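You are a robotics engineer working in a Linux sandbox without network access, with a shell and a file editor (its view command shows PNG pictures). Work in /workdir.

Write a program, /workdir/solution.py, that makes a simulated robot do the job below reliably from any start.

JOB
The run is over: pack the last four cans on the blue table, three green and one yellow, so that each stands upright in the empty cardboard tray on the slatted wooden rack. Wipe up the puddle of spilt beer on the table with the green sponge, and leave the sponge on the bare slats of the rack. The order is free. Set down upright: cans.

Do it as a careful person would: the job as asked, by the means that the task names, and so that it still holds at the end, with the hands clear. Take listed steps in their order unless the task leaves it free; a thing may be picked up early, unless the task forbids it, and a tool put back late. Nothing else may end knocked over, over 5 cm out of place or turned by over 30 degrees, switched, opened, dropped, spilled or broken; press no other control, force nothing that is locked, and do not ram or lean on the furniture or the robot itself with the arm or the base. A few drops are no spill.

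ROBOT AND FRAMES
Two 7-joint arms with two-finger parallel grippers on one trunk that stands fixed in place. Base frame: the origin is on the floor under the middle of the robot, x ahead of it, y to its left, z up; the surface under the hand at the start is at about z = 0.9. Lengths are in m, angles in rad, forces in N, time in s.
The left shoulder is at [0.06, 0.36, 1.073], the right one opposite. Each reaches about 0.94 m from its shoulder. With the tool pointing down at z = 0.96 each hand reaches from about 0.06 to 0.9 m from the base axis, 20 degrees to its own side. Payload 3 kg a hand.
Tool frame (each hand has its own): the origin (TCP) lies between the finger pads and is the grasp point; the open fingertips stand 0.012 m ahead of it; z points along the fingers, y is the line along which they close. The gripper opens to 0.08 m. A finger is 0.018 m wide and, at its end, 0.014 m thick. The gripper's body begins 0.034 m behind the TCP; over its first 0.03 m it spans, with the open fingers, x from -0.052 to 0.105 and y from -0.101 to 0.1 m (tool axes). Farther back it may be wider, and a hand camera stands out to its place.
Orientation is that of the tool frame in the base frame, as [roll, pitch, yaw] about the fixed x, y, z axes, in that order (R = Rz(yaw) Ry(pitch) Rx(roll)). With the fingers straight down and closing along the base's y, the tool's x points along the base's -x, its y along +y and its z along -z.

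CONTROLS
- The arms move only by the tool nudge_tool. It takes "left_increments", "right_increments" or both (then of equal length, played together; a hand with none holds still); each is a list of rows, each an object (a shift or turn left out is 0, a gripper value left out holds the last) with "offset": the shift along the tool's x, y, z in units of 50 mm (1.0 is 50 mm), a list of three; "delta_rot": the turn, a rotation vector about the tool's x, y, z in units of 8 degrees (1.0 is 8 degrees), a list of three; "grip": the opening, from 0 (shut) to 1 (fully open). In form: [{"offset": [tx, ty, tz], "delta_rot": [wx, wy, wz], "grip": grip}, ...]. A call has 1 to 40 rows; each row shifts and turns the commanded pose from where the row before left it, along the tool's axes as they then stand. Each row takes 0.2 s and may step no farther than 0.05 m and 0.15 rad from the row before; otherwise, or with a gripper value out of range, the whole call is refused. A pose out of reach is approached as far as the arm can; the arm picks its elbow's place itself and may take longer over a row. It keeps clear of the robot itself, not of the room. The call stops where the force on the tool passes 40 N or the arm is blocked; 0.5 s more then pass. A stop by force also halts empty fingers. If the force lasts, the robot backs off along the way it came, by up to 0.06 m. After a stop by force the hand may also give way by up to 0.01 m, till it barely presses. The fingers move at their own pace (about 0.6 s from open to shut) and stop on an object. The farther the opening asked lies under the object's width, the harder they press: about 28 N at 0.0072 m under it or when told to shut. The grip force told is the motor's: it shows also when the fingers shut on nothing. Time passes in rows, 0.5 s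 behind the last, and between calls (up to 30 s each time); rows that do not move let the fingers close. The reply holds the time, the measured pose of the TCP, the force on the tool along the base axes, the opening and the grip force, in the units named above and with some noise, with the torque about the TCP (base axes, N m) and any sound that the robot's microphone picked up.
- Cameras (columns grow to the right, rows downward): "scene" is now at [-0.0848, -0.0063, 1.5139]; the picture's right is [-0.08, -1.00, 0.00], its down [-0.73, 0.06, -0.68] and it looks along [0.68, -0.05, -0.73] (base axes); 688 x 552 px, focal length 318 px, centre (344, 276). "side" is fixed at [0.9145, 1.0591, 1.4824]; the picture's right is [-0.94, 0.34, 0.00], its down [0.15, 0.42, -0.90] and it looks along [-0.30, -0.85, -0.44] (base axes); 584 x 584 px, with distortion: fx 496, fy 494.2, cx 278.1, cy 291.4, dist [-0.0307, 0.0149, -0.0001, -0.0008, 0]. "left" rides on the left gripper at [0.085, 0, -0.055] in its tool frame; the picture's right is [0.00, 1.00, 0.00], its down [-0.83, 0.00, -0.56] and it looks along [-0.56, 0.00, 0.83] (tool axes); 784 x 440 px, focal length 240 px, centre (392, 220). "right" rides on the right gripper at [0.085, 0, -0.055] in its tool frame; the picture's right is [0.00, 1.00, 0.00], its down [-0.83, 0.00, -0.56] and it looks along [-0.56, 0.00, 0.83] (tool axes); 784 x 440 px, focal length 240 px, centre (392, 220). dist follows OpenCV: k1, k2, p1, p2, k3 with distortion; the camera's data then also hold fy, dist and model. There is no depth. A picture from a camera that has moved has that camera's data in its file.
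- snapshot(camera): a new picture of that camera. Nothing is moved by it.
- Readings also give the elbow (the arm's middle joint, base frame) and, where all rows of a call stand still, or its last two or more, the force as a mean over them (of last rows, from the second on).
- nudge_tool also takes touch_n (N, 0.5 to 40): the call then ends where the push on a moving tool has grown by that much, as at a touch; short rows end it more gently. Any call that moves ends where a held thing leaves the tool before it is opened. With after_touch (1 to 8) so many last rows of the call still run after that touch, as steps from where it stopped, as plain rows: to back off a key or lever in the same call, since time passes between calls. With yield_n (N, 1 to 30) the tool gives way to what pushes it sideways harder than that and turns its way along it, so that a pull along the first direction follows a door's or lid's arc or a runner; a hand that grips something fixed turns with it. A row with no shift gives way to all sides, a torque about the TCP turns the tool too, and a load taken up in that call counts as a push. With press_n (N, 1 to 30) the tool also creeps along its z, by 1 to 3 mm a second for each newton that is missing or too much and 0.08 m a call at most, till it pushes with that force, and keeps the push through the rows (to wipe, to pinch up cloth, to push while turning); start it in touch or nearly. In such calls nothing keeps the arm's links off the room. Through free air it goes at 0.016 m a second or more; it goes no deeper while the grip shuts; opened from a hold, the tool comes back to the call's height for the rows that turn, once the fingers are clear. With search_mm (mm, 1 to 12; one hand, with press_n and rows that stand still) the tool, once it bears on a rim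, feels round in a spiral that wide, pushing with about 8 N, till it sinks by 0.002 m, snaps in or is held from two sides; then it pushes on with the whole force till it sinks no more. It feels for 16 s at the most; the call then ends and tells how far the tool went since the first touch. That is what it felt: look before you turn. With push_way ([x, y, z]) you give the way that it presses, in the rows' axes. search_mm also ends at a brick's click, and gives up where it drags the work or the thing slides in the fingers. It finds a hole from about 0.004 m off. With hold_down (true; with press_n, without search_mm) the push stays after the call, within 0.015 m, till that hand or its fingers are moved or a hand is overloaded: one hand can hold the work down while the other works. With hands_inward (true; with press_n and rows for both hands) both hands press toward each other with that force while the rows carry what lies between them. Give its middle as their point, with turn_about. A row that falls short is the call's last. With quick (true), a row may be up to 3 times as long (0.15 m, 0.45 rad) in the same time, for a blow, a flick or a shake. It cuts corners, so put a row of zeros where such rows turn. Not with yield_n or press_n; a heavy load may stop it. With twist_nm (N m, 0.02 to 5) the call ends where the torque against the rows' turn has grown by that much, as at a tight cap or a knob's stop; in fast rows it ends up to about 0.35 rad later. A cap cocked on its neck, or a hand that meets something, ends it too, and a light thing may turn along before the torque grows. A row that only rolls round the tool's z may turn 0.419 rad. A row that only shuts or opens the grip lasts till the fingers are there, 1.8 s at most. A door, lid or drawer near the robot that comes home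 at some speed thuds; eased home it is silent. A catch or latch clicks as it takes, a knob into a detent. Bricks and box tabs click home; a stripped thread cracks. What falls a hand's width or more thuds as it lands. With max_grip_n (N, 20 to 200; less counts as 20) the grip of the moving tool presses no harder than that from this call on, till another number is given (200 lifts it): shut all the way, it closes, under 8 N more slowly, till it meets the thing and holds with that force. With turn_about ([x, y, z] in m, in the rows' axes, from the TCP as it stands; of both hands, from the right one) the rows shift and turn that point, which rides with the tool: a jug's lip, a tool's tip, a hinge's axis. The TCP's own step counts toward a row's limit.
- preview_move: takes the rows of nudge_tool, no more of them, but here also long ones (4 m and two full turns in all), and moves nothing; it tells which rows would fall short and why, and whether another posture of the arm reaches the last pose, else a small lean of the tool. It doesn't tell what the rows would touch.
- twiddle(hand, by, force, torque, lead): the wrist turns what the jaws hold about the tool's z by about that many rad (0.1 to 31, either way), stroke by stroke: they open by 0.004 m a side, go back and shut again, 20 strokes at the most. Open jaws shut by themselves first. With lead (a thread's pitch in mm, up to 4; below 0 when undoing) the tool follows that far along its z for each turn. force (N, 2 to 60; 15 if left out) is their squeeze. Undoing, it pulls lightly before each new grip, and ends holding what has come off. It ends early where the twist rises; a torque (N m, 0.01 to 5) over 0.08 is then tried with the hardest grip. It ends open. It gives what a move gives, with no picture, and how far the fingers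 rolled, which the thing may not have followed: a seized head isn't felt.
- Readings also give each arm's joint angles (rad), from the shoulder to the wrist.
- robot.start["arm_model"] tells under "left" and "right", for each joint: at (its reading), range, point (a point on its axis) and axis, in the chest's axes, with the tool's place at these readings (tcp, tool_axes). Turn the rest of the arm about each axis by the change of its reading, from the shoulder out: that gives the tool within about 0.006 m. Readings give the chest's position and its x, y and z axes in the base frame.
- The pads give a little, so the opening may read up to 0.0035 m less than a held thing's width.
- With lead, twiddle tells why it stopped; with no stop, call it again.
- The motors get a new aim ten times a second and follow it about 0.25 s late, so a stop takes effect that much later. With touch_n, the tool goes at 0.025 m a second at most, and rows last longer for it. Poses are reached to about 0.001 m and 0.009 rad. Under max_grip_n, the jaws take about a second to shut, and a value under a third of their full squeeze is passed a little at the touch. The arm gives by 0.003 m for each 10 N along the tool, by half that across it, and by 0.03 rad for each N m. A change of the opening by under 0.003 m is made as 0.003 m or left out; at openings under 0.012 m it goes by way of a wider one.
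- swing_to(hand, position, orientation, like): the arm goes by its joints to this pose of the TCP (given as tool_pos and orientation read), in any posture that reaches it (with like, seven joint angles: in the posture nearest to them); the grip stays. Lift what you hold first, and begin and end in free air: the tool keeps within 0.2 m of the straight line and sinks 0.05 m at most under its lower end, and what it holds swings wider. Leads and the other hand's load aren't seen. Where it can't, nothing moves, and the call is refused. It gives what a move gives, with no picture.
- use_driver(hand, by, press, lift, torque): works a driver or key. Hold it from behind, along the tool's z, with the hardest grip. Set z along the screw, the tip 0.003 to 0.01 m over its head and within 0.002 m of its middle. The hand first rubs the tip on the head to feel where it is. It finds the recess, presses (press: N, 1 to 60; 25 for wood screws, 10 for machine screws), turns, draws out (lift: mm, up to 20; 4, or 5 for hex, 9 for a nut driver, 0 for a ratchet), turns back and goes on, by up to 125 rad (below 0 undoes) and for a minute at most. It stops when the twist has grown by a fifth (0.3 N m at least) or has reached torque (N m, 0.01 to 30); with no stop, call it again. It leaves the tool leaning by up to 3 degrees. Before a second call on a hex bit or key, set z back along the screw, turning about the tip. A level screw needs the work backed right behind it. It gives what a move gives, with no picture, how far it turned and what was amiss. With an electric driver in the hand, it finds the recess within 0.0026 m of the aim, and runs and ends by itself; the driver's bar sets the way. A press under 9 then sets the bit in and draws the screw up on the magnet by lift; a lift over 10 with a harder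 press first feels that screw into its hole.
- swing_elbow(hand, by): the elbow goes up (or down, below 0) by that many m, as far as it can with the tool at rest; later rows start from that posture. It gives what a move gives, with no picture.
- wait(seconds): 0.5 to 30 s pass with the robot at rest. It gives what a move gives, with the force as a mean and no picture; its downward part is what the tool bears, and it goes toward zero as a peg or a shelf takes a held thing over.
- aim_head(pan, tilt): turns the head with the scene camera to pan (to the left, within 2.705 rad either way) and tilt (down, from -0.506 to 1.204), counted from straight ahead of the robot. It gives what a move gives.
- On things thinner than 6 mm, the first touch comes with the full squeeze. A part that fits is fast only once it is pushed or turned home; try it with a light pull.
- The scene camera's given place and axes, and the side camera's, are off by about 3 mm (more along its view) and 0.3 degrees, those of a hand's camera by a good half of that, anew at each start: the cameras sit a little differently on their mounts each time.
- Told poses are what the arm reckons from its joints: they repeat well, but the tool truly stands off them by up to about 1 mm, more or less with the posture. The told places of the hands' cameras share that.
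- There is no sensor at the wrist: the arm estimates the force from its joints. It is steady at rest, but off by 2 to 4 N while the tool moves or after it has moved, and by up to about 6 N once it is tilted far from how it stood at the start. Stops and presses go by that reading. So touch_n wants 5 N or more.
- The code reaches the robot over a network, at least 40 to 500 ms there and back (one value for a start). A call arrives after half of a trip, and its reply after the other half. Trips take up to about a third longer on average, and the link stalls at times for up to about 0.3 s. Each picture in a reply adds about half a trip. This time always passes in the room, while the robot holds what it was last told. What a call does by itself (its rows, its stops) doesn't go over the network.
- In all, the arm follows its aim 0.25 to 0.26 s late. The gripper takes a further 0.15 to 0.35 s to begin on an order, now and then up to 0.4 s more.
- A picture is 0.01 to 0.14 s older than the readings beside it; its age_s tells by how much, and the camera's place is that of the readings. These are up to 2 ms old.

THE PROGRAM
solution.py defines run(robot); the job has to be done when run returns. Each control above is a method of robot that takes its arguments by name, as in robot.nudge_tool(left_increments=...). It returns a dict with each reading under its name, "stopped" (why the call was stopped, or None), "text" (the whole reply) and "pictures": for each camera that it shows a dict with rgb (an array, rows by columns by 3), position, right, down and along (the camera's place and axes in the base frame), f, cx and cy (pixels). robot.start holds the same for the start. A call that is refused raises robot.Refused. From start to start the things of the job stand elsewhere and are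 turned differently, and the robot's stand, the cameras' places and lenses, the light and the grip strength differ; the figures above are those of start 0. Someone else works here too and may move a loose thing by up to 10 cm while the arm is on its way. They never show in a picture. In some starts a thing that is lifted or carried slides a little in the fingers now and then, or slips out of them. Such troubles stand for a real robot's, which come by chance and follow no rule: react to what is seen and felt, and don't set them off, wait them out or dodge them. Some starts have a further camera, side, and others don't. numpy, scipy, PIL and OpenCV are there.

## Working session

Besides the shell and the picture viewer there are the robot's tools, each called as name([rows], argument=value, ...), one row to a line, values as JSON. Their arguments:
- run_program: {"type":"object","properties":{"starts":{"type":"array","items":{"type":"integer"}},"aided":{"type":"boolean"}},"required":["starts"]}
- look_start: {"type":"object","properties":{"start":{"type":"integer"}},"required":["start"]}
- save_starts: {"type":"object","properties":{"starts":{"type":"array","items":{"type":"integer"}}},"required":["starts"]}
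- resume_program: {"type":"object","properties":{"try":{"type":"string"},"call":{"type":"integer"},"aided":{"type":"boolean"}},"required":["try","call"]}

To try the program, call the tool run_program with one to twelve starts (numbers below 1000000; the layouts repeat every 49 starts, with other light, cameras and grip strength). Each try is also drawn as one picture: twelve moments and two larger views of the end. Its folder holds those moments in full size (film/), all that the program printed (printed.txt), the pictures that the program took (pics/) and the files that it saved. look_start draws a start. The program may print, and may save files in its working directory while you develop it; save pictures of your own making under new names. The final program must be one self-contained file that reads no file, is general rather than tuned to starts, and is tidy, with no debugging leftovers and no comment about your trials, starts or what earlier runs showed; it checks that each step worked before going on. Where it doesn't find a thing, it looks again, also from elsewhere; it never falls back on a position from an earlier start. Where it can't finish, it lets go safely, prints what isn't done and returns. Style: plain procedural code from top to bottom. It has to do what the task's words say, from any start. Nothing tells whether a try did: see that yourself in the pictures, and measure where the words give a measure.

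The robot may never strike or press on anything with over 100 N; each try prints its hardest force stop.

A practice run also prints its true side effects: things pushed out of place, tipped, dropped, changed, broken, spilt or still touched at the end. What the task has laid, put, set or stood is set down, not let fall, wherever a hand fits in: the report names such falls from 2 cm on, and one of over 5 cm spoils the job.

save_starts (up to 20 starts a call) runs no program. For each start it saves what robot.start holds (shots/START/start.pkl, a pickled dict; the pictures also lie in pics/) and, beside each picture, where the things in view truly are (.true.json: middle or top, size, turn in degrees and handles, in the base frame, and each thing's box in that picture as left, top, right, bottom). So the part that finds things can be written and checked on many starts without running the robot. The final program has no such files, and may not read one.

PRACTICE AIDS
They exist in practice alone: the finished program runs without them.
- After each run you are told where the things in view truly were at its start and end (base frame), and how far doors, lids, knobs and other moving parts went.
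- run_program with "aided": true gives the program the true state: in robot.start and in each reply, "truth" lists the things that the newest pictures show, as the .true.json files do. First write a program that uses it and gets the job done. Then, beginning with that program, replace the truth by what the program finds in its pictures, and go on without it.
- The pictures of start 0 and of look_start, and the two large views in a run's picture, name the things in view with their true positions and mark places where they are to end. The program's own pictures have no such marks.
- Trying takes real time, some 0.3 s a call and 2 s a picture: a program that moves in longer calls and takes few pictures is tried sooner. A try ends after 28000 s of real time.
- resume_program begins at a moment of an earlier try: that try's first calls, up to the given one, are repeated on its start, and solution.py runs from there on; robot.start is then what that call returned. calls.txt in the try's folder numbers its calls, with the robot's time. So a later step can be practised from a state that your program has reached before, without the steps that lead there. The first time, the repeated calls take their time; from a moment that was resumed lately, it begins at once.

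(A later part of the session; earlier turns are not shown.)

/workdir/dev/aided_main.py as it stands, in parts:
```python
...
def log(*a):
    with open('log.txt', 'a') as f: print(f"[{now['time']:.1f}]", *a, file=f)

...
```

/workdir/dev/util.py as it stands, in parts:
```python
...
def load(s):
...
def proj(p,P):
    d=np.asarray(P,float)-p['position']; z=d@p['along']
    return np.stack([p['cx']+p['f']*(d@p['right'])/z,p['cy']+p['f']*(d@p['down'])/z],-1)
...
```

run_program(starts=[1,3,9,15,19,24,27,33], aided=true)

```text
start 1: the program ran to its end; ended at 182 s after 107 calls; force stops 0; side effects: none; picture: runs/008_start1/film.png
truly, at the start (base frame, m): dark ale can middle [0.393, -0.093, 0.978], turned 88.0 degrees; empty tray top [0.812, -0.021, 0.945], turned -89.0 degrees; dark ale can middle [0.386, -0.179, 0.978], turned 5.0 degrees; dark ale can middle [0.398, -0.25, 0.978], turned 38.0 degrees; pilsner can middle [0.563, 0.186, 0.978], turned -71.0 degrees; sponge middle [0.449, 0.42, 0.916]; slatted rack top [0.88, 0.195, 0.942], turned -90.0 degrees; can tab middle [0.573, 0.189, 1.054], turned to -0.0 degrees (shut 0.0, open 85.0); can tab middle [0.394, -0.104, 1.054], turned to -0.0 degrees (shut 0.0, open 85.0); can tab middle [0.378, -0.171, 1.054], turned to -0.0 degrees (shut 0.0, open 85.0); can tab middle [0.39, -0.256, 1.054], turned to -0.0 degrees (shut 0.0, open 85.0); scale power key middle [0.576, -0.146, 0.924], slid to -0.0 (shut 0.0, open 0.002); scale zero key middle [0.63, -0.098, 0.924], slid to -0.0 (shut 0.0, open 0.002); digital scale middle [0.566, -0.08, 0.917], turned 41.0 degrees; empty tray middle [0.812, -0.021, 0.979], turned -89.0 degrees
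truly, at the end (base frame, m): dark ale can middle [0.732, 0.021, 1.023], turned -177.0 degrees; empty tray top [0.812, -0.021, 0.945], turned -89.0 degrees; dark ale can middle [0.735, -0.065, 1.023], turned 101.0 degrees; dark ale can middle [0.738, -0.165, 1.023], turned 110.0 degrees; pilsner can middle [0.733, 0.12, 1.023], turned -87.0 degrees; sponge middle [0.789, 0.324, 0.958]; slatted rack top [0.88, 0.195, 0.942], turned -90.0 degrees; near outfeed clamp knob middle [0.302, -0.69, 1.007], turned to 0.0 degrees (shut 0.0, open 180.0); far outfeed clamp knob middle [0.498, -0.69, 1.007], turned to 0.0 degrees (shut 0.0, open 180.0)
truly, parts that move: can tab turns from 0 (shut) to 85 (open) degrees: -0 at the start, -0 to -0 on the way, -0 at the end; can tab turns from 0 (shut) to 85 (open) degrees: -0 at the start, -0 to -0 on the way, -0 at the end; can tab turns from 0 (shut) to 85 (open) degrees: -0 at the start, -0 to -0 on the way, -0 at the end; can tab turns from 0 (shut) to 85 (open) degrees: -0 at the start, -0 to -0 on the way, -0 at the end; scale power key slides from 0 (shut) to 2 (open) mm: -0 at the start, -0 to -0 on the way, -0 at the end; scale zero key slides from 0 (shut) to 2 (open) mm: -0 at the start, -0 to -0 on the way, -0 at the end; near outfeed clamp knob turns from 0 (shut) to 180 (open) degrees: 0 at the start, 0 to 0 on the way, 0 at the end; far outfeed clamp knob turns from 0 (shut) to 180 (open) degrees: 0 at the start, 0 to 0 on the way, 0 at the end

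start 3: the program ran to its end; ended at 162 s after 107 calls; force stops 0; side effects: none; picture: runs/008_start3/film.png
truly, at the start (base frame, m): dark ale can middle [0.347, -0.124, 0.978], turned 111.0 degrees; empty tray top [0.762, -0.121, 0.945], turned -89.0 degrees; dark ale can middle [0.336, -0.279, 0.978], turned 5.0 degrees; dark ale can middle [0.348, -0.35, 0.978], turned 38.0 degrees; pilsner can middle [0.425, 0.089, 0.978], turned 46.0 degrees; sponge middle [0.527, 0.271, 0.916]; slatted rack top [0.83, 0.095, 0.942], turned -90.0 degrees; can tab middle [0.417, 0.097, 1.054], turned to -0.0 degrees (shut 0.0, open 85.0); can tab middle [0.34, -0.356, 1.054], turned to -0.0 degrees (shut 0.0, open 85.0); can tab middle [0.328, -0.271, 1.054], turned to -0.0 degrees (shut 0.0, open 85.0); can tab middle [0.353, -0.133, 1.054], turned to -0.0 degrees (shut 0.0, open 85.0); scale power key middle [0.526, -0.245, 0.924], slid to -0.0 (shut 0.0, open 0.002); scale zero key middle [0.58, -0.198, 0.924], slid to -0.0 (shut 0.0, open 0.002); digital scale middle [0.516, -0.18, 0.917], turned 41.0 degrees; empty tray middle [0.762, -0.121, 0.979], turned -89.0 degrees
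truly, at the end (base frame, m): dark ale can middle [0.686, -0.264, 1.023], turned 80.0 degrees; empty tray top [0.762, -0.121, 0.945], turned -89.0 degrees; dark ale can middle [0.685, -0.165, 1.023], turned 5.0 degrees; dark ale can middle [0.683, -0.078, 1.023], turned 62.0 degrees; pilsner can middle [0.682, 0.02, 1.023], turned 46.0 degrees; sponge middle [0.741, 0.225, 0.958]; slatted rack top [0.83, 0.095, 0.942], turned -90.0 degrees; far outfeed clamp knob middle [0.448, -0.79, 1.007], turned to 0.0 degrees (shut 0.0, open 180.0); near outfeed clamp knob middle [0.252, -0.79, 1.007], turned to 0.0 degrees (shut 0.0, open 180.0); can tab middle [0.686, -0.275, 1.099], turned to -0.0 degrees (shut 0.0, open 85.0); red stop button middle [0.65, 0.633, 0.967], slid to -0.0 (shut 0.0, open 0.005)
truly, parts that move: can tab turns from 0 (shut) to 85 (open) degrees: -0 at the start, -0 to -0 on the way, -0 at the end; can tab turns from 0 (shut) to 85 (open) degrees: -0 at the start, -0 to -0 on the way, -0 at the end; can tab turns from 0 (shut) to 85 (open) degrees: -0 at the start, -0 to -0 on the way, -0 at the end; can tab turns from 0 (shut) to 85 (open) degrees: -0 at the start, -0 to -0 on the way, -0 at the end; scale power key slides from 0 (shut) to 2 (open) mm: -0 at the start, -0 to -0 on the way, -0 at the end; scale zero key slides from 0 (shut) to 2 (open) mm: -0 at the start, -0 to -0 on the way, -0 at the end; red stop button slides from 0 (shut) to 5 (open) mm: -0 at the start, -0 to -0 on the way, -0 at the end; far outfeed clamp knob turns from 0 (shut) to 180 (open) degrees: 0 at the start, 0 to 0 on the way, 0 at the end

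start 9: the program ran to its end; ended at 183 s after 107 calls; force stops 0; side effects: none; picture: runs/008_start9/film.png
truly, at the start (base frame, m): dark ale can middle [0.43, -0.177, 0.978], turned 72.0 degrees; empty tray top [0.862, -0.121, 0.945], turned -89.0 degrees; dark ale can middle [0.436, -0.279, 0.978], turned 5.0 degrees; dark ale can middle [0.448, -0.35, 0.978], turned 38.0 degrees; pilsner can middle [0.552, 0.195, 0.978], turned -126.0 degrees; sponge middle [0.565, 0.374, 0.916]; slatted rack top [0.93, 0.095, 0.942], turned -90.0 degrees; can tab middle [0.428, -0.188, 1.054], turned to -0.0 degrees (shut 0.0, open 85.0); can tab middle [0.428, -0.271, 1.054], turned to -0.0 degrees (shut 0.0, open 85.0); can tab middle [0.44, -0.356, 1.054], turned to -0.0 degrees (shut 0.0, open 85.0); can tab middle [0.561, 0.189, 1.054], turned to -0.0 degrees (shut 0.0, open 85.0); scale power key middle [0.626, -0.246, 0.924], slid to -0.0 (shut 0.0, open 0.002); digital scale middle [0.616, -0.18, 0.917], turned 41.0 degrees; scale zero key middle [0.68, -0.198, 0.924], slid to -0.0 (shut 0.0, open 0.002)
truly, at the end (base frame, m): dark ale can middle [0.879, -0.265, 1.023], turned 104.0 degrees; empty tray top [0.862, -0.121, 0.945], turned -89.0 degrees; dark ale can middle [0.788, -0.265, 1.023], turned 61.0 degrees; dark ale can middle [0.785, -0.079, 1.023], turned 101.0 degrees; pilsner can middle [0.781, 0.02, 1.023], turned 154.0 degrees; sponge middle [0.82, 0.225, 0.958]; slatted rack top [0.93, 0.095, 0.942], turned -90.0 degrees; near outfeed clamp knob middle [0.352, -0.79, 1.007], turned to 0.0 degrees (shut 0.0, open 180.0); far outfeed clamp knob middle [0.548, -0.79, 1.007], turned to 0.0 degrees (shut 0.0, open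 180.0)
truly, parts that move: can tab turns from 0 (shut) to 85 (open) degrees: -0 at the start, -0 to -0 on the way, -0 at the end; can tab turns from 0 (shut) to 85 (open) degrees: -0 at the start, -0 to -0 on the way, -0 at the end; can tab turns from 0 (shut) to 85 (open) degrees: -0 at the start, -0 to -0 on the way, -0 at the end; can tab turns from 0 (shut) to 85 (open) degrees: -0 at the start, -0 to -0 on the way, -0 at the end; scale power key slides from 0 (shut) to 2 (open) mm: -0 at the start, -0 to -0 on the way, -0 at the end; scale zero key slides from 0 (shut) to 2 (open) mm: -0 at the start, -0 to -0 on the way, -0 at the end; near outfeed clamp knob turns from 0 (shut) to 180 (open) degrees: 0 at the start, 0 to 0 on the way, 0 at the end; far outfeed clamp knob turns from 0 (shut) to 180 (open) degrees: 0 at the start, 0 to 0 on the way, 0 at the end

start 15: the program ran to its end; ended at 188 s after 121 calls; force stops 0; side effects: none; picture: runs/008_start15/film.png
truly, at the start (base frame, m): dark ale can middle [0.43, -0.115, 0.978], turned 11.0 degrees; empty tray top [0.862, -0.071, 0.945], turned -89.0 degrees; dark ale can middle [0.436, -0.229, 0.978], turned 5.0 degrees; dark ale can middle [0.448, -0.3, 0.978], turned 38.0 degrees; pilsner can middle [0.602, 0.182, 0.978], turned 97.0 degrees; sponge middle [0.568, 0.322, 0.916]; slatted rack top [0.93, 0.145, 0.942], turned -90.0 degrees; can tab middle [0.591, 0.181, 1.054], turned to -0.0 degrees (shut 0.0, open 85.0); can tab middle [0.428, -0.221, 1.054], turned to -0.0 degrees (shut 0.0, open 85.0); can tab middle [0.44, -0.306, 1.054], turned to -0.0 degrees (shut 0.0, open 85.0); can tab middle [0.42, -0.119, 1.054], turned to -0.0 degrees (shut 0.0,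 open 85.0); scale power key middle [0.626, -0.196, 0.924], slid to -0.0 (shut 0.0, open 0.002); scale zero key middle [0.68, -0.148, 0.924], slid to -0.0 (shut 0.0, open 0.002); digital scale middle [0.616, -0.13, 0.917], turned 41.0 degrees; empty tray middle [0.862, -0.071, 0.979], turned -89.0 degrees
truly, at the end (base frame, m): dark ale can middle [0.881, -0.214, 1.023], turned 35.0 degrees; empty tray top [0.862, -0.071, 0.945], turned -89.0 degrees; dark ale can middle [0.785, -0.214, 1.023], turned 63.0 degrees; dark ale can middle [0.784, -0.026, 1.023], turned 125.0 degrees; pilsner can middle [0.781, 0.069, 1.023], turned 49.0 degrees; sponge middle [0.82, 0.273, 0.958]; slatted rack top [0.93, 0.145, 0.942], turned -90.0 degrees; near outfeed clamp knob middle [0.352, -0.74, 1.007], turned to 0.0 degrees (shut 0.0, open 180.0); far outfeed clamp knob middle [0.548, -0.74, 1.007], turned to 0.0 degrees (shut 0.0, open 180.0)
truly, parts that move: can tab turns from 0 (shut) to 85 (open) degrees: -0 at the start, -0 to -0 on the way, -0 at the end; can tab turns from 0 (shut) to 85 (open) degrees: -0 at the start, -0 to -0 on the way, -0 at the end; can tab turns from 0 (shut) to 85 (open) degrees: -0 at the start, -0 to -0 on the way, -0 at the end; can tab turns from 0 (shut) to 85 (open) degrees: -0 at the start, -0 to -0 on the way, -0 at the end; scale power key slides from 0 (shut) to 2 (open) mm: -0 at the start, -0 to -0 on the way, -0 at the end; scale zero key slides from 0 (shut) to 2 (open) mm: -0 at the start, -0 to -0 on the way, -0 at the end; far outfeed clamp knob turns from 0 (shut) to 180 (open) degrees: 0 at the start, 0 to 0 on the way, 0 at the end; near outfeed clamp knob turns from 0 (shut) to 180 (open) degrees: 0 at the start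, 0 to 0 on the way, 0 at the end

start 19: the program ran to its end; ended at 152 s after 107 calls; force stops 0; side effects: none; picture: runs/008_start19/film.png
truly, at the start (base frame, m): dark ale can middle [0.392, -0.142, 0.978], turned -173.0 degrees; empty tray top [0.812, -0.071, 0.945], turned -89.0 degrees; dark ale can middle [0.386, -0.229, 0.978], turned 5.0 degrees; dark ale can middle [0.398, -0.3, 0.978], turned 38.0 degrees; pilsner can middle [0.389, 0.174, 0.978], turned 138.0 degrees; sponge middle [0.535, 0.275, 0.916]; slatted rack top [0.88, 0.145, 0.942], turned -90.0 degrees; can tab middle [0.382, 0.166, 1.054], turned to -0.0 degrees (shut 0.0, open 85.0); scale power key middle [0.576, -0.196, 0.924], slid to -0.0 (shut 0.0, open 0.002); scale zero key middle [0.63, -0.148, 0.924], slid to -0.0 (shut 0.0, open 0.002); can tab middle [0.402, -0.139, 1.054], turned to -0.0 degrees (shut 0.0, open 85.0); can tab middle [0.39, -0.306, 1.054], turned to -0.0 degrees (shut 0.0, open 85.0); can tab middle [0.378, -0.221, 1.054], turned to -0.0 degrees (shut 0.0, open 85.0); digital scale middle [0.566, -0.13, 0.917], turned 41.0 degrees; empty tray middle [0.812, -0.071, 0.979], turned -89.0 degrees
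truly, at the end (base frame, m): dark ale can middle [0.735, -0.215, 1.023], turned -165.0 degrees; empty tray top [0.812, -0.071, 0.945], turned -89.0 degrees; dark ale can middle [0.734, -0.03, 1.023], turned 47.0 degrees; dark ale can middle [0.736, -0.116, 1.023], turned 46.0 degrees; pilsner can middle [0.73, 0.071, 1.023], turned 74.0 degrees; sponge middle [0.791, 0.274, 0.958]; slatted rack top [0.88, 0.145, 0.942], turned -90.0 degrees; near outfeed clamp knob middle [0.302, -0.74, 1.007], turned to 0.0 degrees (shut 0.0, open 180.0); far outfeed clamp knob middle [0.498, -0.74, 1.007], turned to 0.0 degrees (shut 0.0, open 180.0); air regulator knob middle [0.439, -0.944, 1.236], turned to 0.0 degrees (shut -135.0, open 135.0)
truly, parts that move: can tab turns from 0 (shut) to 85 (open) degrees: -0 at the start, -0 to -0 on the way, -0 at the end; scale power key slides from 0 (shut) to 2 (open) mm: -0 at the start, -0 to -0 on the way, -0 at the end; scale zero key slides from 0 (shut) to 2 (open) mm: -0 at the start, -0 to -0 on the way, -0 at the end; can tab turns from 0 (shut) to 85 (open) degrees: -0 at the start, -0 to -0 on the way, -0 at the end; can tab turns from 0 (shut) to 85 (open) degrees: -0 at the start, -0 to -0 on the way, -0 at the end; can tab turns from 0 (shut) to 85 (open) degrees: -0 at the start, -0 to -0 on the way, -0 at the end; near outfeed clamp knob turns from 0 (shut) to 180 (open) degrees: 0 at the start, 0 to 0 on the way, 0 at the end; far outfeed clamp knob turns from 0 (shut) to 180 (open) degrees: 0 at the start, 0 to 0 on the way, 0 at the end

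start 24: the program ran to its end; ended at 156 s after 107 calls; force stops 0; side effects: none; picture: runs/008_start24/film.png
truly, at the start (base frame, m): dark ale can middle [0.44, -0.087, 0.978], turned -165.0 degrees; empty tray top [0.862, -0.021, 0.945], turned -89.0 degrees; dark ale can middle [0.436, -0.179, 0.978], turned 5.0 degrees; dark ale can middle [0.448, -0.25, 0.978], turned 38.0 degrees; pilsner can middle [0.439, 0.261, 0.978], turned 107.0 degrees; sponge middle [0.627, 0.417, 0.916]; slatted rack top [0.93, 0.195, 0.942], turned -90.0 degrees; can tab middle [0.429, 0.258, 1.054], turned to -0.0 degrees (shut 0.0, open 85.0); can tab middle [0.44, -0.256, 1.054], turned to -0.0 degrees (shut 0.0, open 85.0); can tab middle [0.428, -0.171, 1.054], turned to -0.0 degrees (shut 0.0, open 85.0); can tab middle [0.45, -0.083, 1.054], turned to -0.0 degrees (shut 0.0, open 85.0); scale power key middle [0.626, -0.146, 0.924], slid to -0.0 (shut 0.0, open 0.002); scale zero key middle [0.68, -0.098, 0.924], slid to -0.0 (shut 0.0, open 0.002); digital scale middle [0.616, -0.08, 0.917], turned 41.0 degrees; empty tray middle [0.862, -0.021, 0.979], turned -89.0 degrees
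truly, at the end (base frame, m): dark ale can middle [0.783, 0.021, 1.023], turned -69.0 degrees; empty tray top [0.862, -0.021, 0.945], turned -89.0 degrees; dark ale can middle [0.785, -0.064, 1.023], turned 103.0 degrees; dark ale can middle [0.787, -0.164, 1.023], turned 110.0 degrees; pilsner can middle [0.781, 0.119, 1.023], turned 80.0 degrees; sponge middle [0.819, 0.325, 0.958]; slatted rack top [0.93, 0.195, 0.942], turned -90.0 degrees; near outfeed clamp knob middle [0.352, -0.69, 1.007], turned to 0.0 degrees (shut 0.0, open 180.0); far outfeed clamp knob middle [0.548, -0.69, 1.007], turned to 0.0 degrees (shut 0.0, open 180.0); air regulator knob middle [0.489, -0.894, 1.236], turned to 0.0 degrees (shut -135.0, open 135.0)
truly, parts that move: can tab turns from 0 (shut) to 85 (open) degrees: -0 at the start, -0 to -0 on the way, -0 at the end; can tab turns from 0 (shut) to 85 (open) degrees: -0 at the start, -0 to -0 on the way, -0 at the end; can tab turns from 0 (shut) to 85 (open) degrees: -0 at the start, -0 to -0 on the way, -0 at the end; can tab turns from 0 (shut) to 85 (open) degrees: -0 at the start, -0 to -0 on the way, -0 at the end; scale power key slides from 0 (shut) to 2 (open) mm: -0 at the start, -0 to -0 on the way, -0 at the end; scale zero key slides from 0 (shut) to 2 (open) mm: -0 at the start, -0 to -0 on the way, -0 at the end; near outfeed clamp knob turns from 0 (shut) to 180 (open) degrees: 0 at the start, 0 to 0 on the way, 0 at the end; far outfeed clamp knob turns from 0 (shut) to 180 (open) degrees: 0 at the start, 0 to 0 on the way, 0 at the end

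start 27: the program ran to its end; ended at 178 s after 107 calls; force stops 0; side effects: none; picture: runs/008_start27/film.png
truly, at the start (base frame, m): dark ale can middle [0.442, -0.109, 0.978], turned 125.0 degrees; empty tray top [0.862, -0.021, 0.945], turned -89.0 degrees; dark ale can middle [0.436, -0.179, 0.978], turned 5.0 degrees; dark ale can middle [0.448, -0.25, 0.978], turned 38.0 degrees; pilsner can middle [0.502, 0.314, 0.978], turned -157.0 degrees; sponge middle [0.639, 0.428, 0.916]; slatted rack top [0.93, 0.195, 0.942], turned -90.0 degrees; can tab middle [0.506, 0.304, 1.054], turned to -0.0 degrees (shut 0.0, open 85.0); can tab middle [0.44, -0.256, 1.054], turned to -0.0 degrees (shut 0.0, open 85.0); can tab middle [0.428, -0.171, 1.054], turned to -0.0 degrees (shut 0.0, open 85.0); can tab middle [0.45, -0.117, 1.054], turned to -0.0 degrees (shut 0.0, open 85.0); scale power key middle [0.626, -0.146, 0.924], slid to -0.0 (shut 0.0, open 0.002); scale zero key middle [0.68, -0.098, 0.924], slid to -0.0 (shut 0.0, open 0.002); digital scale middle [0.616, -0.08, 0.917], turned 41.0 degrees
truly, at the end (base frame, m): dark ale can middle [0.783, 0.021, 1.023], turned -115.0 degrees; empty tray top [0.862, -0.021, 0.945], turned -89.0 degrees; dark ale can middle [0.784, -0.065, 1.023], turned 101.0 degrees; dark ale can middle [0.787, -0.164, 1.023], turned 110.0 degrees; pilsner can middle [0.782, 0.121, 1.023], turned 171.0 degrees; sponge middle [0.82, 0.325, 0.958]; slatted rack top [0.93, 0.195, 0.942], turned -90.0 degrees; near outfeed clamp knob middle [0.352, -0.69, 1.007], turned to 0.0 degrees (shut 0.0, open 180.0); far outfeed clamp knob middle [0.548, -0.69, 1.007], turned to 0.0 degrees (shut 0.0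, open 180.0); air regulator knob middle [0.489, -0.894, 1.236], turned to 0.0 degrees (shut -135.0, open 135.0)
truly, parts that move: can tab turns from 0 (shut) to 85 (open) degrees: -0 at the start, -0 to -0 on the way, -0 at the end; can tab turns from 0 (shut) to 85 (open) degrees: -0 at the start, -0 to -0 on the way, -0 at the end; can tab turns from 0 (shut) to 85 (open) degrees: -0 at the start, -0 to -0 on the way, -0 at the end; can tab turns from 0 (shut) to 85 (open) degrees: -0 at the start, -0 to -0 on the way, -0 at the end; scale power key slides from 0 (shut) to 2 (open) mm: -0 at the start, -0 to -0 on the way, -0 at the end; scale zero key slides from 0 (shut) to 2 (open) mm: -0 at the start, -0 to -0 on the way, -0 at the end; near outfeed clamp knob turns from 0 (shut) to 180 (open) degrees: 0 at the start, 0 to 0 on the way, 0 at the end; far outfeed clamp knob turns from 0 (shut) to 180 (open) degrees: 0 at the start, 0 to 0 on the way, 0 at the end

start 33: the program ran to its end; ended at 157 s after 107 calls; force stops 0; side effects: none; picture: runs/008_start33/film.png
truly, at the start (base frame, m): dark ale can middle [0.392, -0.259, 0.978], turned 125.0 degrees; empty tray top [0.812, -0.171, 0.945], turned -89.0 degrees; dark ale can middle [0.386, -0.329, 0.978], turned 5.0 degrees; dark ale can middle [0.398, -0.4, 0.978], turned 38.0 degrees; pilsner can middle [0.422, 0.089, 0.978], turned -116.0 degrees; sponge middle [0.6, 0.323, 0.916]; slatted rack top [0.88, 0.045, 0.942], turned -90.0 degrees; can tab middle [0.432, 0.084, 1.054], turned to -0.0 degrees (shut 0.0, open 85.0); can tab middle [0.4, -0.267, 1.054], turned to -0.0 degrees (shut 0.0, open 85.0); can tab middle [0.39, -0.406, 1.054], turned to -0.0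 degrees (shut 0.0, open 85.0); can tab middle [0.378, -0.321, 1.054], turned to -0.0 degrees (shut 0.0, open 85.0); scale power key middle [0.576, -0.295, 0.924], slid to -0.0 (shut 0.0, open 0.002); scale zero key middle [0.63, -0.248, 0.924], slid to -0.0 (shut 0.0, open 0.002); digital scale middle [0.566, -0.23, 0.917], turned 41.0 degrees; empty tray middle [0.812, -0.171, 0.979], turned -89.0 degrees
truly, at the end (base frame, m): dark ale can middle [0.734, -0.214, 1.023], turned 124.0 degrees; dark ale can middle [0.736, -0.314, 1.023], turned 13.0 degrees; dark ale can middle [0.733, -0.129, 1.023], turned 77.0 degrees; pilsner can middle [0.731, -0.03, 1.023], turned -173.0 degrees; sponge middle [0.791, 0.176, 0.958]; slatted rack top [0.88, 0.045, 0.942], turned -90.0 degrees
truly, parts that move: can tab turns from 0 (shut) to 85 (open) degrees: -0 at the start, -0 to -0 on the way, -0 at the end; can tab turns from 0 (shut) to 85 (open) degrees: -0 at the start, -0 to -0 on the way, -0 at the end; can tab turns from 0 (shut) to 85 (open) degrees: -0 at the start, -0 to -0 on the way, -0 at the end; can tab turns from 0 (shut) to 85 (open) degrees: -0 at the start, -0 to -0 on the way, -0 at the end; scale power key slides from 0 (shut) to 2 (open) mm: -0 at the start, -0 to -0 on the way, -0 at the end; scale zero key slides from 0 (shut) to 2 (open) mm: -0 at the start, -0 to -0 on the way, -0 at the end; far outfeed clamp knob turns from 0 (shut) to 180 (open) degrees: 0 at the start, 0 to 0 on the way, 0 at the end; can tab turns from 0 (shut) to 85 (open) degrees: -0 at the start, -0 to -0 on the way, -0 at the end
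```

```bash
cd /workdir/runs; for d in 008_*; do echo "== $d"; grep -v TRUTH $d/log.txt | sed 's/stopped in row/STOP/; s/(left hand): the force.*//; s/(right hand): the force.*//; s/ T \[[^]]*\]//; s/ q \[[^]]*\]//' | grep -E 'MOVED|LOST|False|short' | grep -v -E 'touch False|dz -?0.00[01]' | cut -c1-260; done; grep -E 'MOVED' -B8 008_start15/log.txt | sed "s/('sponge.*//; s/, 0, None//g; s/dark ale can/G/g" | cut -c1-230
```

```text
== 008_start1
== 008_start15
[51.3] lift False right [0.4358, -0.2283, 1.1352] F [0.5, -0.5, 0.2] w 0.0154 0.2 est [ 0.399 -1.718] STOP 4 (right hand): the held thing left the tool; the commanded pose is now the measured one 
[51.3] LOST
== 008_start19
== 008_start24
== 008_start27
== 008_start3
== 008_start33
== 008_start9
```

```bash
cd /workdir/runs; grep -E 'LOST' -B6 -A9 008_start15/log.txt | sed "s/('sponge.*//; s/, None//g; s/dark ale can/G/g; s/ q \[[^]]*\]//" | cut -c1-250; grep -h -E ' set ' 008_*/log.txt | awk '{print $5}' | tr '\n' ' '; grep -h -E ' shut ' 008_*/log.txt | sed 's/.* w //; s/ q.*//' | tr '\n' ';'
```

```text
[44.0] snap right TRUTH [('G', [0.881, -0.214, 1.023], 0), ('G', [0.436, -0.229, 0.978], 0), ('G', [0.448, -0.3, 0.978], 0), ('pilsner can', [0.602, 0.182, 0.978], 0), 
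[47.5] down True right [0.436, -0.2279, 1.0304] F [1.2, -0.7, 2.7] T [0.19, 0.02, -0.08] w 0.08 0.0 est [ 0.34  -1.715] None 
[47.5] snap right TRUTH [('G', [0.881, -0.214, 1.023], 0), ('G', [0.436, -0.229, 0.978], 0), ('G', [0.448, -0.3, 0.978], 0), ('pilsner can', [0.602, 0.182, 0.978], 0), 
[49.7] shut right [0.4359, -0.2279, 1.0304] F [1.7, -1.1, 2.4] T [0.2, 0.03, -0.09] w 0.0654 34.9 est [ 0.34  -1.715] None 
[51.3] lift False right [0.4358, -0.2283, 1.1352] F [0.5, -0.5, 0.2] T [0.24, -0.01, -0.24] w 0.0154 0.2 est [ 0.399 -1.718] stopped in row 4 (right hand): the held thing left the tool; the commanded pose is now the measured one 
[51.3] snap right TRUTH [('G', [0.881, -0.214, 1.023], 0), ('G', [0.435, -0.23, 0.978], 0), ('G', [0.448, -0.3, 0.978], 0), ('pilsner can', [0.602, 0.182, 0.978], 0), 
[51.3] LOST
[51.3] snap scene TRUTH [('G', [0.881, -0.214, 1.023], 0), ('G', [0.435, -0.23, 0.978], 0), ('G', [0.448, -0.3, 0.978], 0), ('pilsner can', [0.602, 0.182, 0.978], 0), 
[56.9] park True right [0.381, -0.5186, 1.3005] F [-1.0, -0.9, 0.8] T [0.1, -0.09, -0.13] w 0.08 0.0 est [ 0.512 -2.033] None 
[56.9] snap scene TRUTH [('G', [0.881, -0.214, 1.023], 0), ('G', [0.435, -0.23, 0.978], 0), ('G', [0.448, -0.3, 0.978], 0), ('pilsner can', [0.602, 0.182, 0.978], 0), 
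[56.9] snap left TRUTH [('G', [0.881, -0.214, 1.023], 0), ('G', [0.435, -0.23, 0.978], 0), ('G', [0.448, -0.3, 0.978], 0), ('pilsner can', [0.602, 0.182, 0.978], 0), 
[56.9] snap right TRUTH [('G', [0.881, -0.214, 1.023], 0), ('G', [0.435, -0.23, 0.978], 0), ('G', [0.448, -0.3, 0.978], 0), ('pilsner can', [0.602, 0.182, 0.978], 0), 
[56.9] plan right [ 0.435 -0.23   1.057] (-0.078, -0.143) 0.22 [304. 360.]
[56.9] preview every row is in reach
[62.5] hover True right [0.4344, -0.2316, 1.0893] F [0.8, -1.1, -0.1] T [0.21, 0.05, -0.02] w 0.08 0.2 est [ 0.368 -1.717] None 
[62.5] snap right TRUTH [('G', [0.881, -0.214, 1.023], 0), ('G', [0.435, -0.23, 0.978], 0), ('G', [0.448, -0.3, 0.978], 0), ('pilsner can', [0.602, 0.182, 0.978], 0), 
-0.0005 0.0008 0.0005 -0.0005 0.0001 0.0016 0.0004 -0.0004 0.0005 0.0003 0.0003 0.0015 0.0013 -0.0002 -0.0002 -0.0013 0.0010 -0.0001 0.0003 0.0009 -0.0002 -0.0006 -0.0002 -0.0002 -0.0009 0.0014 0.0006 -0.0007 0.0003 -0.0010 0.0014 -0.0001 0.0659 37.1;0.0658 36.9;0.0654 36.7;0.0657 37.0;0.0272 13.9;0.0651 34.8;0.0654 34.9;0.0652 34.8;0.0657 35.2;0.0657 35.3;0.0272 13.3;0.0651 28.6;0.0653 29.4;0.066 29.2;0.066 29.1;0.0264 14.7;0.0656 35.6;0.0658 36.1;0.0654 36.1;0.0656 35.9;0.0274 14.1;0.0654 23.1;0.0652 23.5;0.0654 23.3;0.0657 22.9;0.0269 14.0;0.0651 41.9;0.0659 42.0;0.0655 42.2;0.0659 42.2;0.0266 14.6;0.0657 27.4;0.0654 27.7;0.0654 26.8;0.0654 27.1;0.027 14.0;0.0656 26.1;0.0654 25.7;0.0657 25.8;0.0657 26.5;0.0278 13.7;
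```

```bash
cd /workdir/dev; cat >> util.py <<'E'
import glob, os
def readpic(png):
    p=json.load(open(png[:-4]+'.json'))
    for k in ('position','right','down','along'): p[k]=np.array(p[k])
    p['rgb']=cv2.imread(png)[:,:,::-1].copy(); return p
def runpics(d):
    """[(cam, png, record)] of an aided run"""
    recs=[json.loads(l) for l in open(d+'/truth.jsonl')]
    pngs=[f for f in sorted(glob.glob(d+'/pics/*.png')) if not os.path.basename(f).startswith('000_')]
    assert len(recs)==len(pngs),(len(recs),len(pngs))
    return [(r['cam'],f,r) for r,f in zip(recs,pngs)]
def sample(p,P):
    uv=np.round(proj(p,P)-0.5).astype(int); h,w=p['rgb'].shape[:2]
    ok=(uv[:,0]>=0)&(uv[:,0]<w)&(uv[:,1]>=0)&(uv[:,1]<h)
    return p['rgb'][uv[ok,1],uv[ok,0]].astype(float)
E
cat > stats.py <<'E'
from util import *
def wb(rgb):
    L=np.log(rgb[::4,::4].reshape(-1,3).astype(np.float32)+8); L=L[(L.min(1)>np.log(50))&(L.max(1)<np.log(245))]
    L=L-L.mean(1,keepdims=True); c=np.zeros(3)
    for r in (0.2,0.12,0.08,0.06):
        c=L[np.linalg.norm(L-c,axis=1)<r].mean(0)
    return c
res={}
canvas=np.full((600,1200,3),255,np.uint8)
col=dict(mint=(0,200,150),yellow=(220,200,0),table=(0,0,255),sponge=(0,100,0),puddle=(0,0,0),floor=(200,120,0),wall=(255,0,255),wood=(255,0,0),lid=(150,150,150))
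for s in range(49):
    st,tr=load(s); p=st['pictures']['scene']; c=wb(p['rgb'])
    W=lambda x,y,z: np.column_stack([np.column_stack([x,y])@tr['R'].T+tr['o'],np.full(len(x),z)])
    r=np.random.rand(2,200)
    S={'table':W(0.36+0.1*r[0],0.06+0.02*r[1],0.9),'puddle':W(0.41+0.03*r[0],-0.03+0.04*r[1],0.9),'floor':W(0.85+0.05*r[0],-0.25+0.25*r[1],0.945),'wall':W(0.674+0*r[0],-0.30+0.06*r[1],0.98),'wood':W(0.72+0.2*r[0],0.15+0.2*r[1],0.942),
       'sponge':np.array(tr['sponge']['centre'])+np.column_stack([0.03*(r.T-.5),np.full(200,0.016)])}
    for cxy,n in zip(tr['cans'],tr['names']):
        d=p['position'][:2]-cxy; a=np.arctan2(d[1],d[0])+1.6*(r[0]-.5)
        S['mint' if n[0]=='d' else 'yellow']=np.column_stack([cxy[0]+0.032*np.cos(a),cxy[1]+0.032*np.sin(a),np.full(200,1.04)])
        S['lid']=np.column_stack([cxy+0.03*(r.T-.5),np.full(200,1.055)])
    for k,P in S.items():
        L=np.log(np.median(sample(p,P),0)+8)
        for j,M in enumerate((L,L-c)):
            cv2.circle(canvas,(int(600*j+280+300*(M[1]-M[0])),int(110-300*(M[2]-M[1]))),3,col[k],-1)
        res.setdefault(k,[]).append([*(np.diff(L-c)),L.mean()])
    res.setdefault('wb',[]).append([*np.diff(c),0])
for k,v in res.items(): print(k,np.round(np.percentile(v,[2,50,98],axis=0).T,2).tolist())
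cv2.imwrite('a.png',canvas[:,:,::-1])
E
python3 stats.py
```

```text
table [[0.08, 0.14, 0.4], [-0.32, 0.09, 0.1], [4.38, 4.9, 5.13]]
puddle [[-0.03, -0.02, -0.0], [-0.06, -0.03, -0.02], [4.17, 4.33, 4.54]]
floor [[-0.22, -0.21, -0.19], [-0.33, -0.32, -0.31], [4.79, 4.91, 5.17]]
wall [[-0.11, -0.1, -0.08], [-0.15, -0.14, -0.13], [4.71, 4.84, 5.07]]
wood [[-0.3, -0.27, -0.23], [-0.4, -0.37, -0.34], [4.74, 4.9, 5.12]]
sponge [[0.01, 0.39, 0.46], [-0.34, -0.3, 0.01], [4.29, 4.43, 4.81]]
mint [[-0.27, 0.02, 0.16], [-0.05, 0.02, 0.26], [3.33, 4.31, 5.15]]
lid [[-0.02, 0.0, 0.02], [0.01, 0.02, 0.03], [4.79, 4.92, 5.11]]
yellow [[-0.13, -0.08, 0.35], [-1.07, -0.66, 0.45], [3.98, 4.78, 5.15]]
wb [[-0.06, -0.01, 0.05], [-0.03, 0.01, 0.06], [0.0, 0.0, 0.0]]
```

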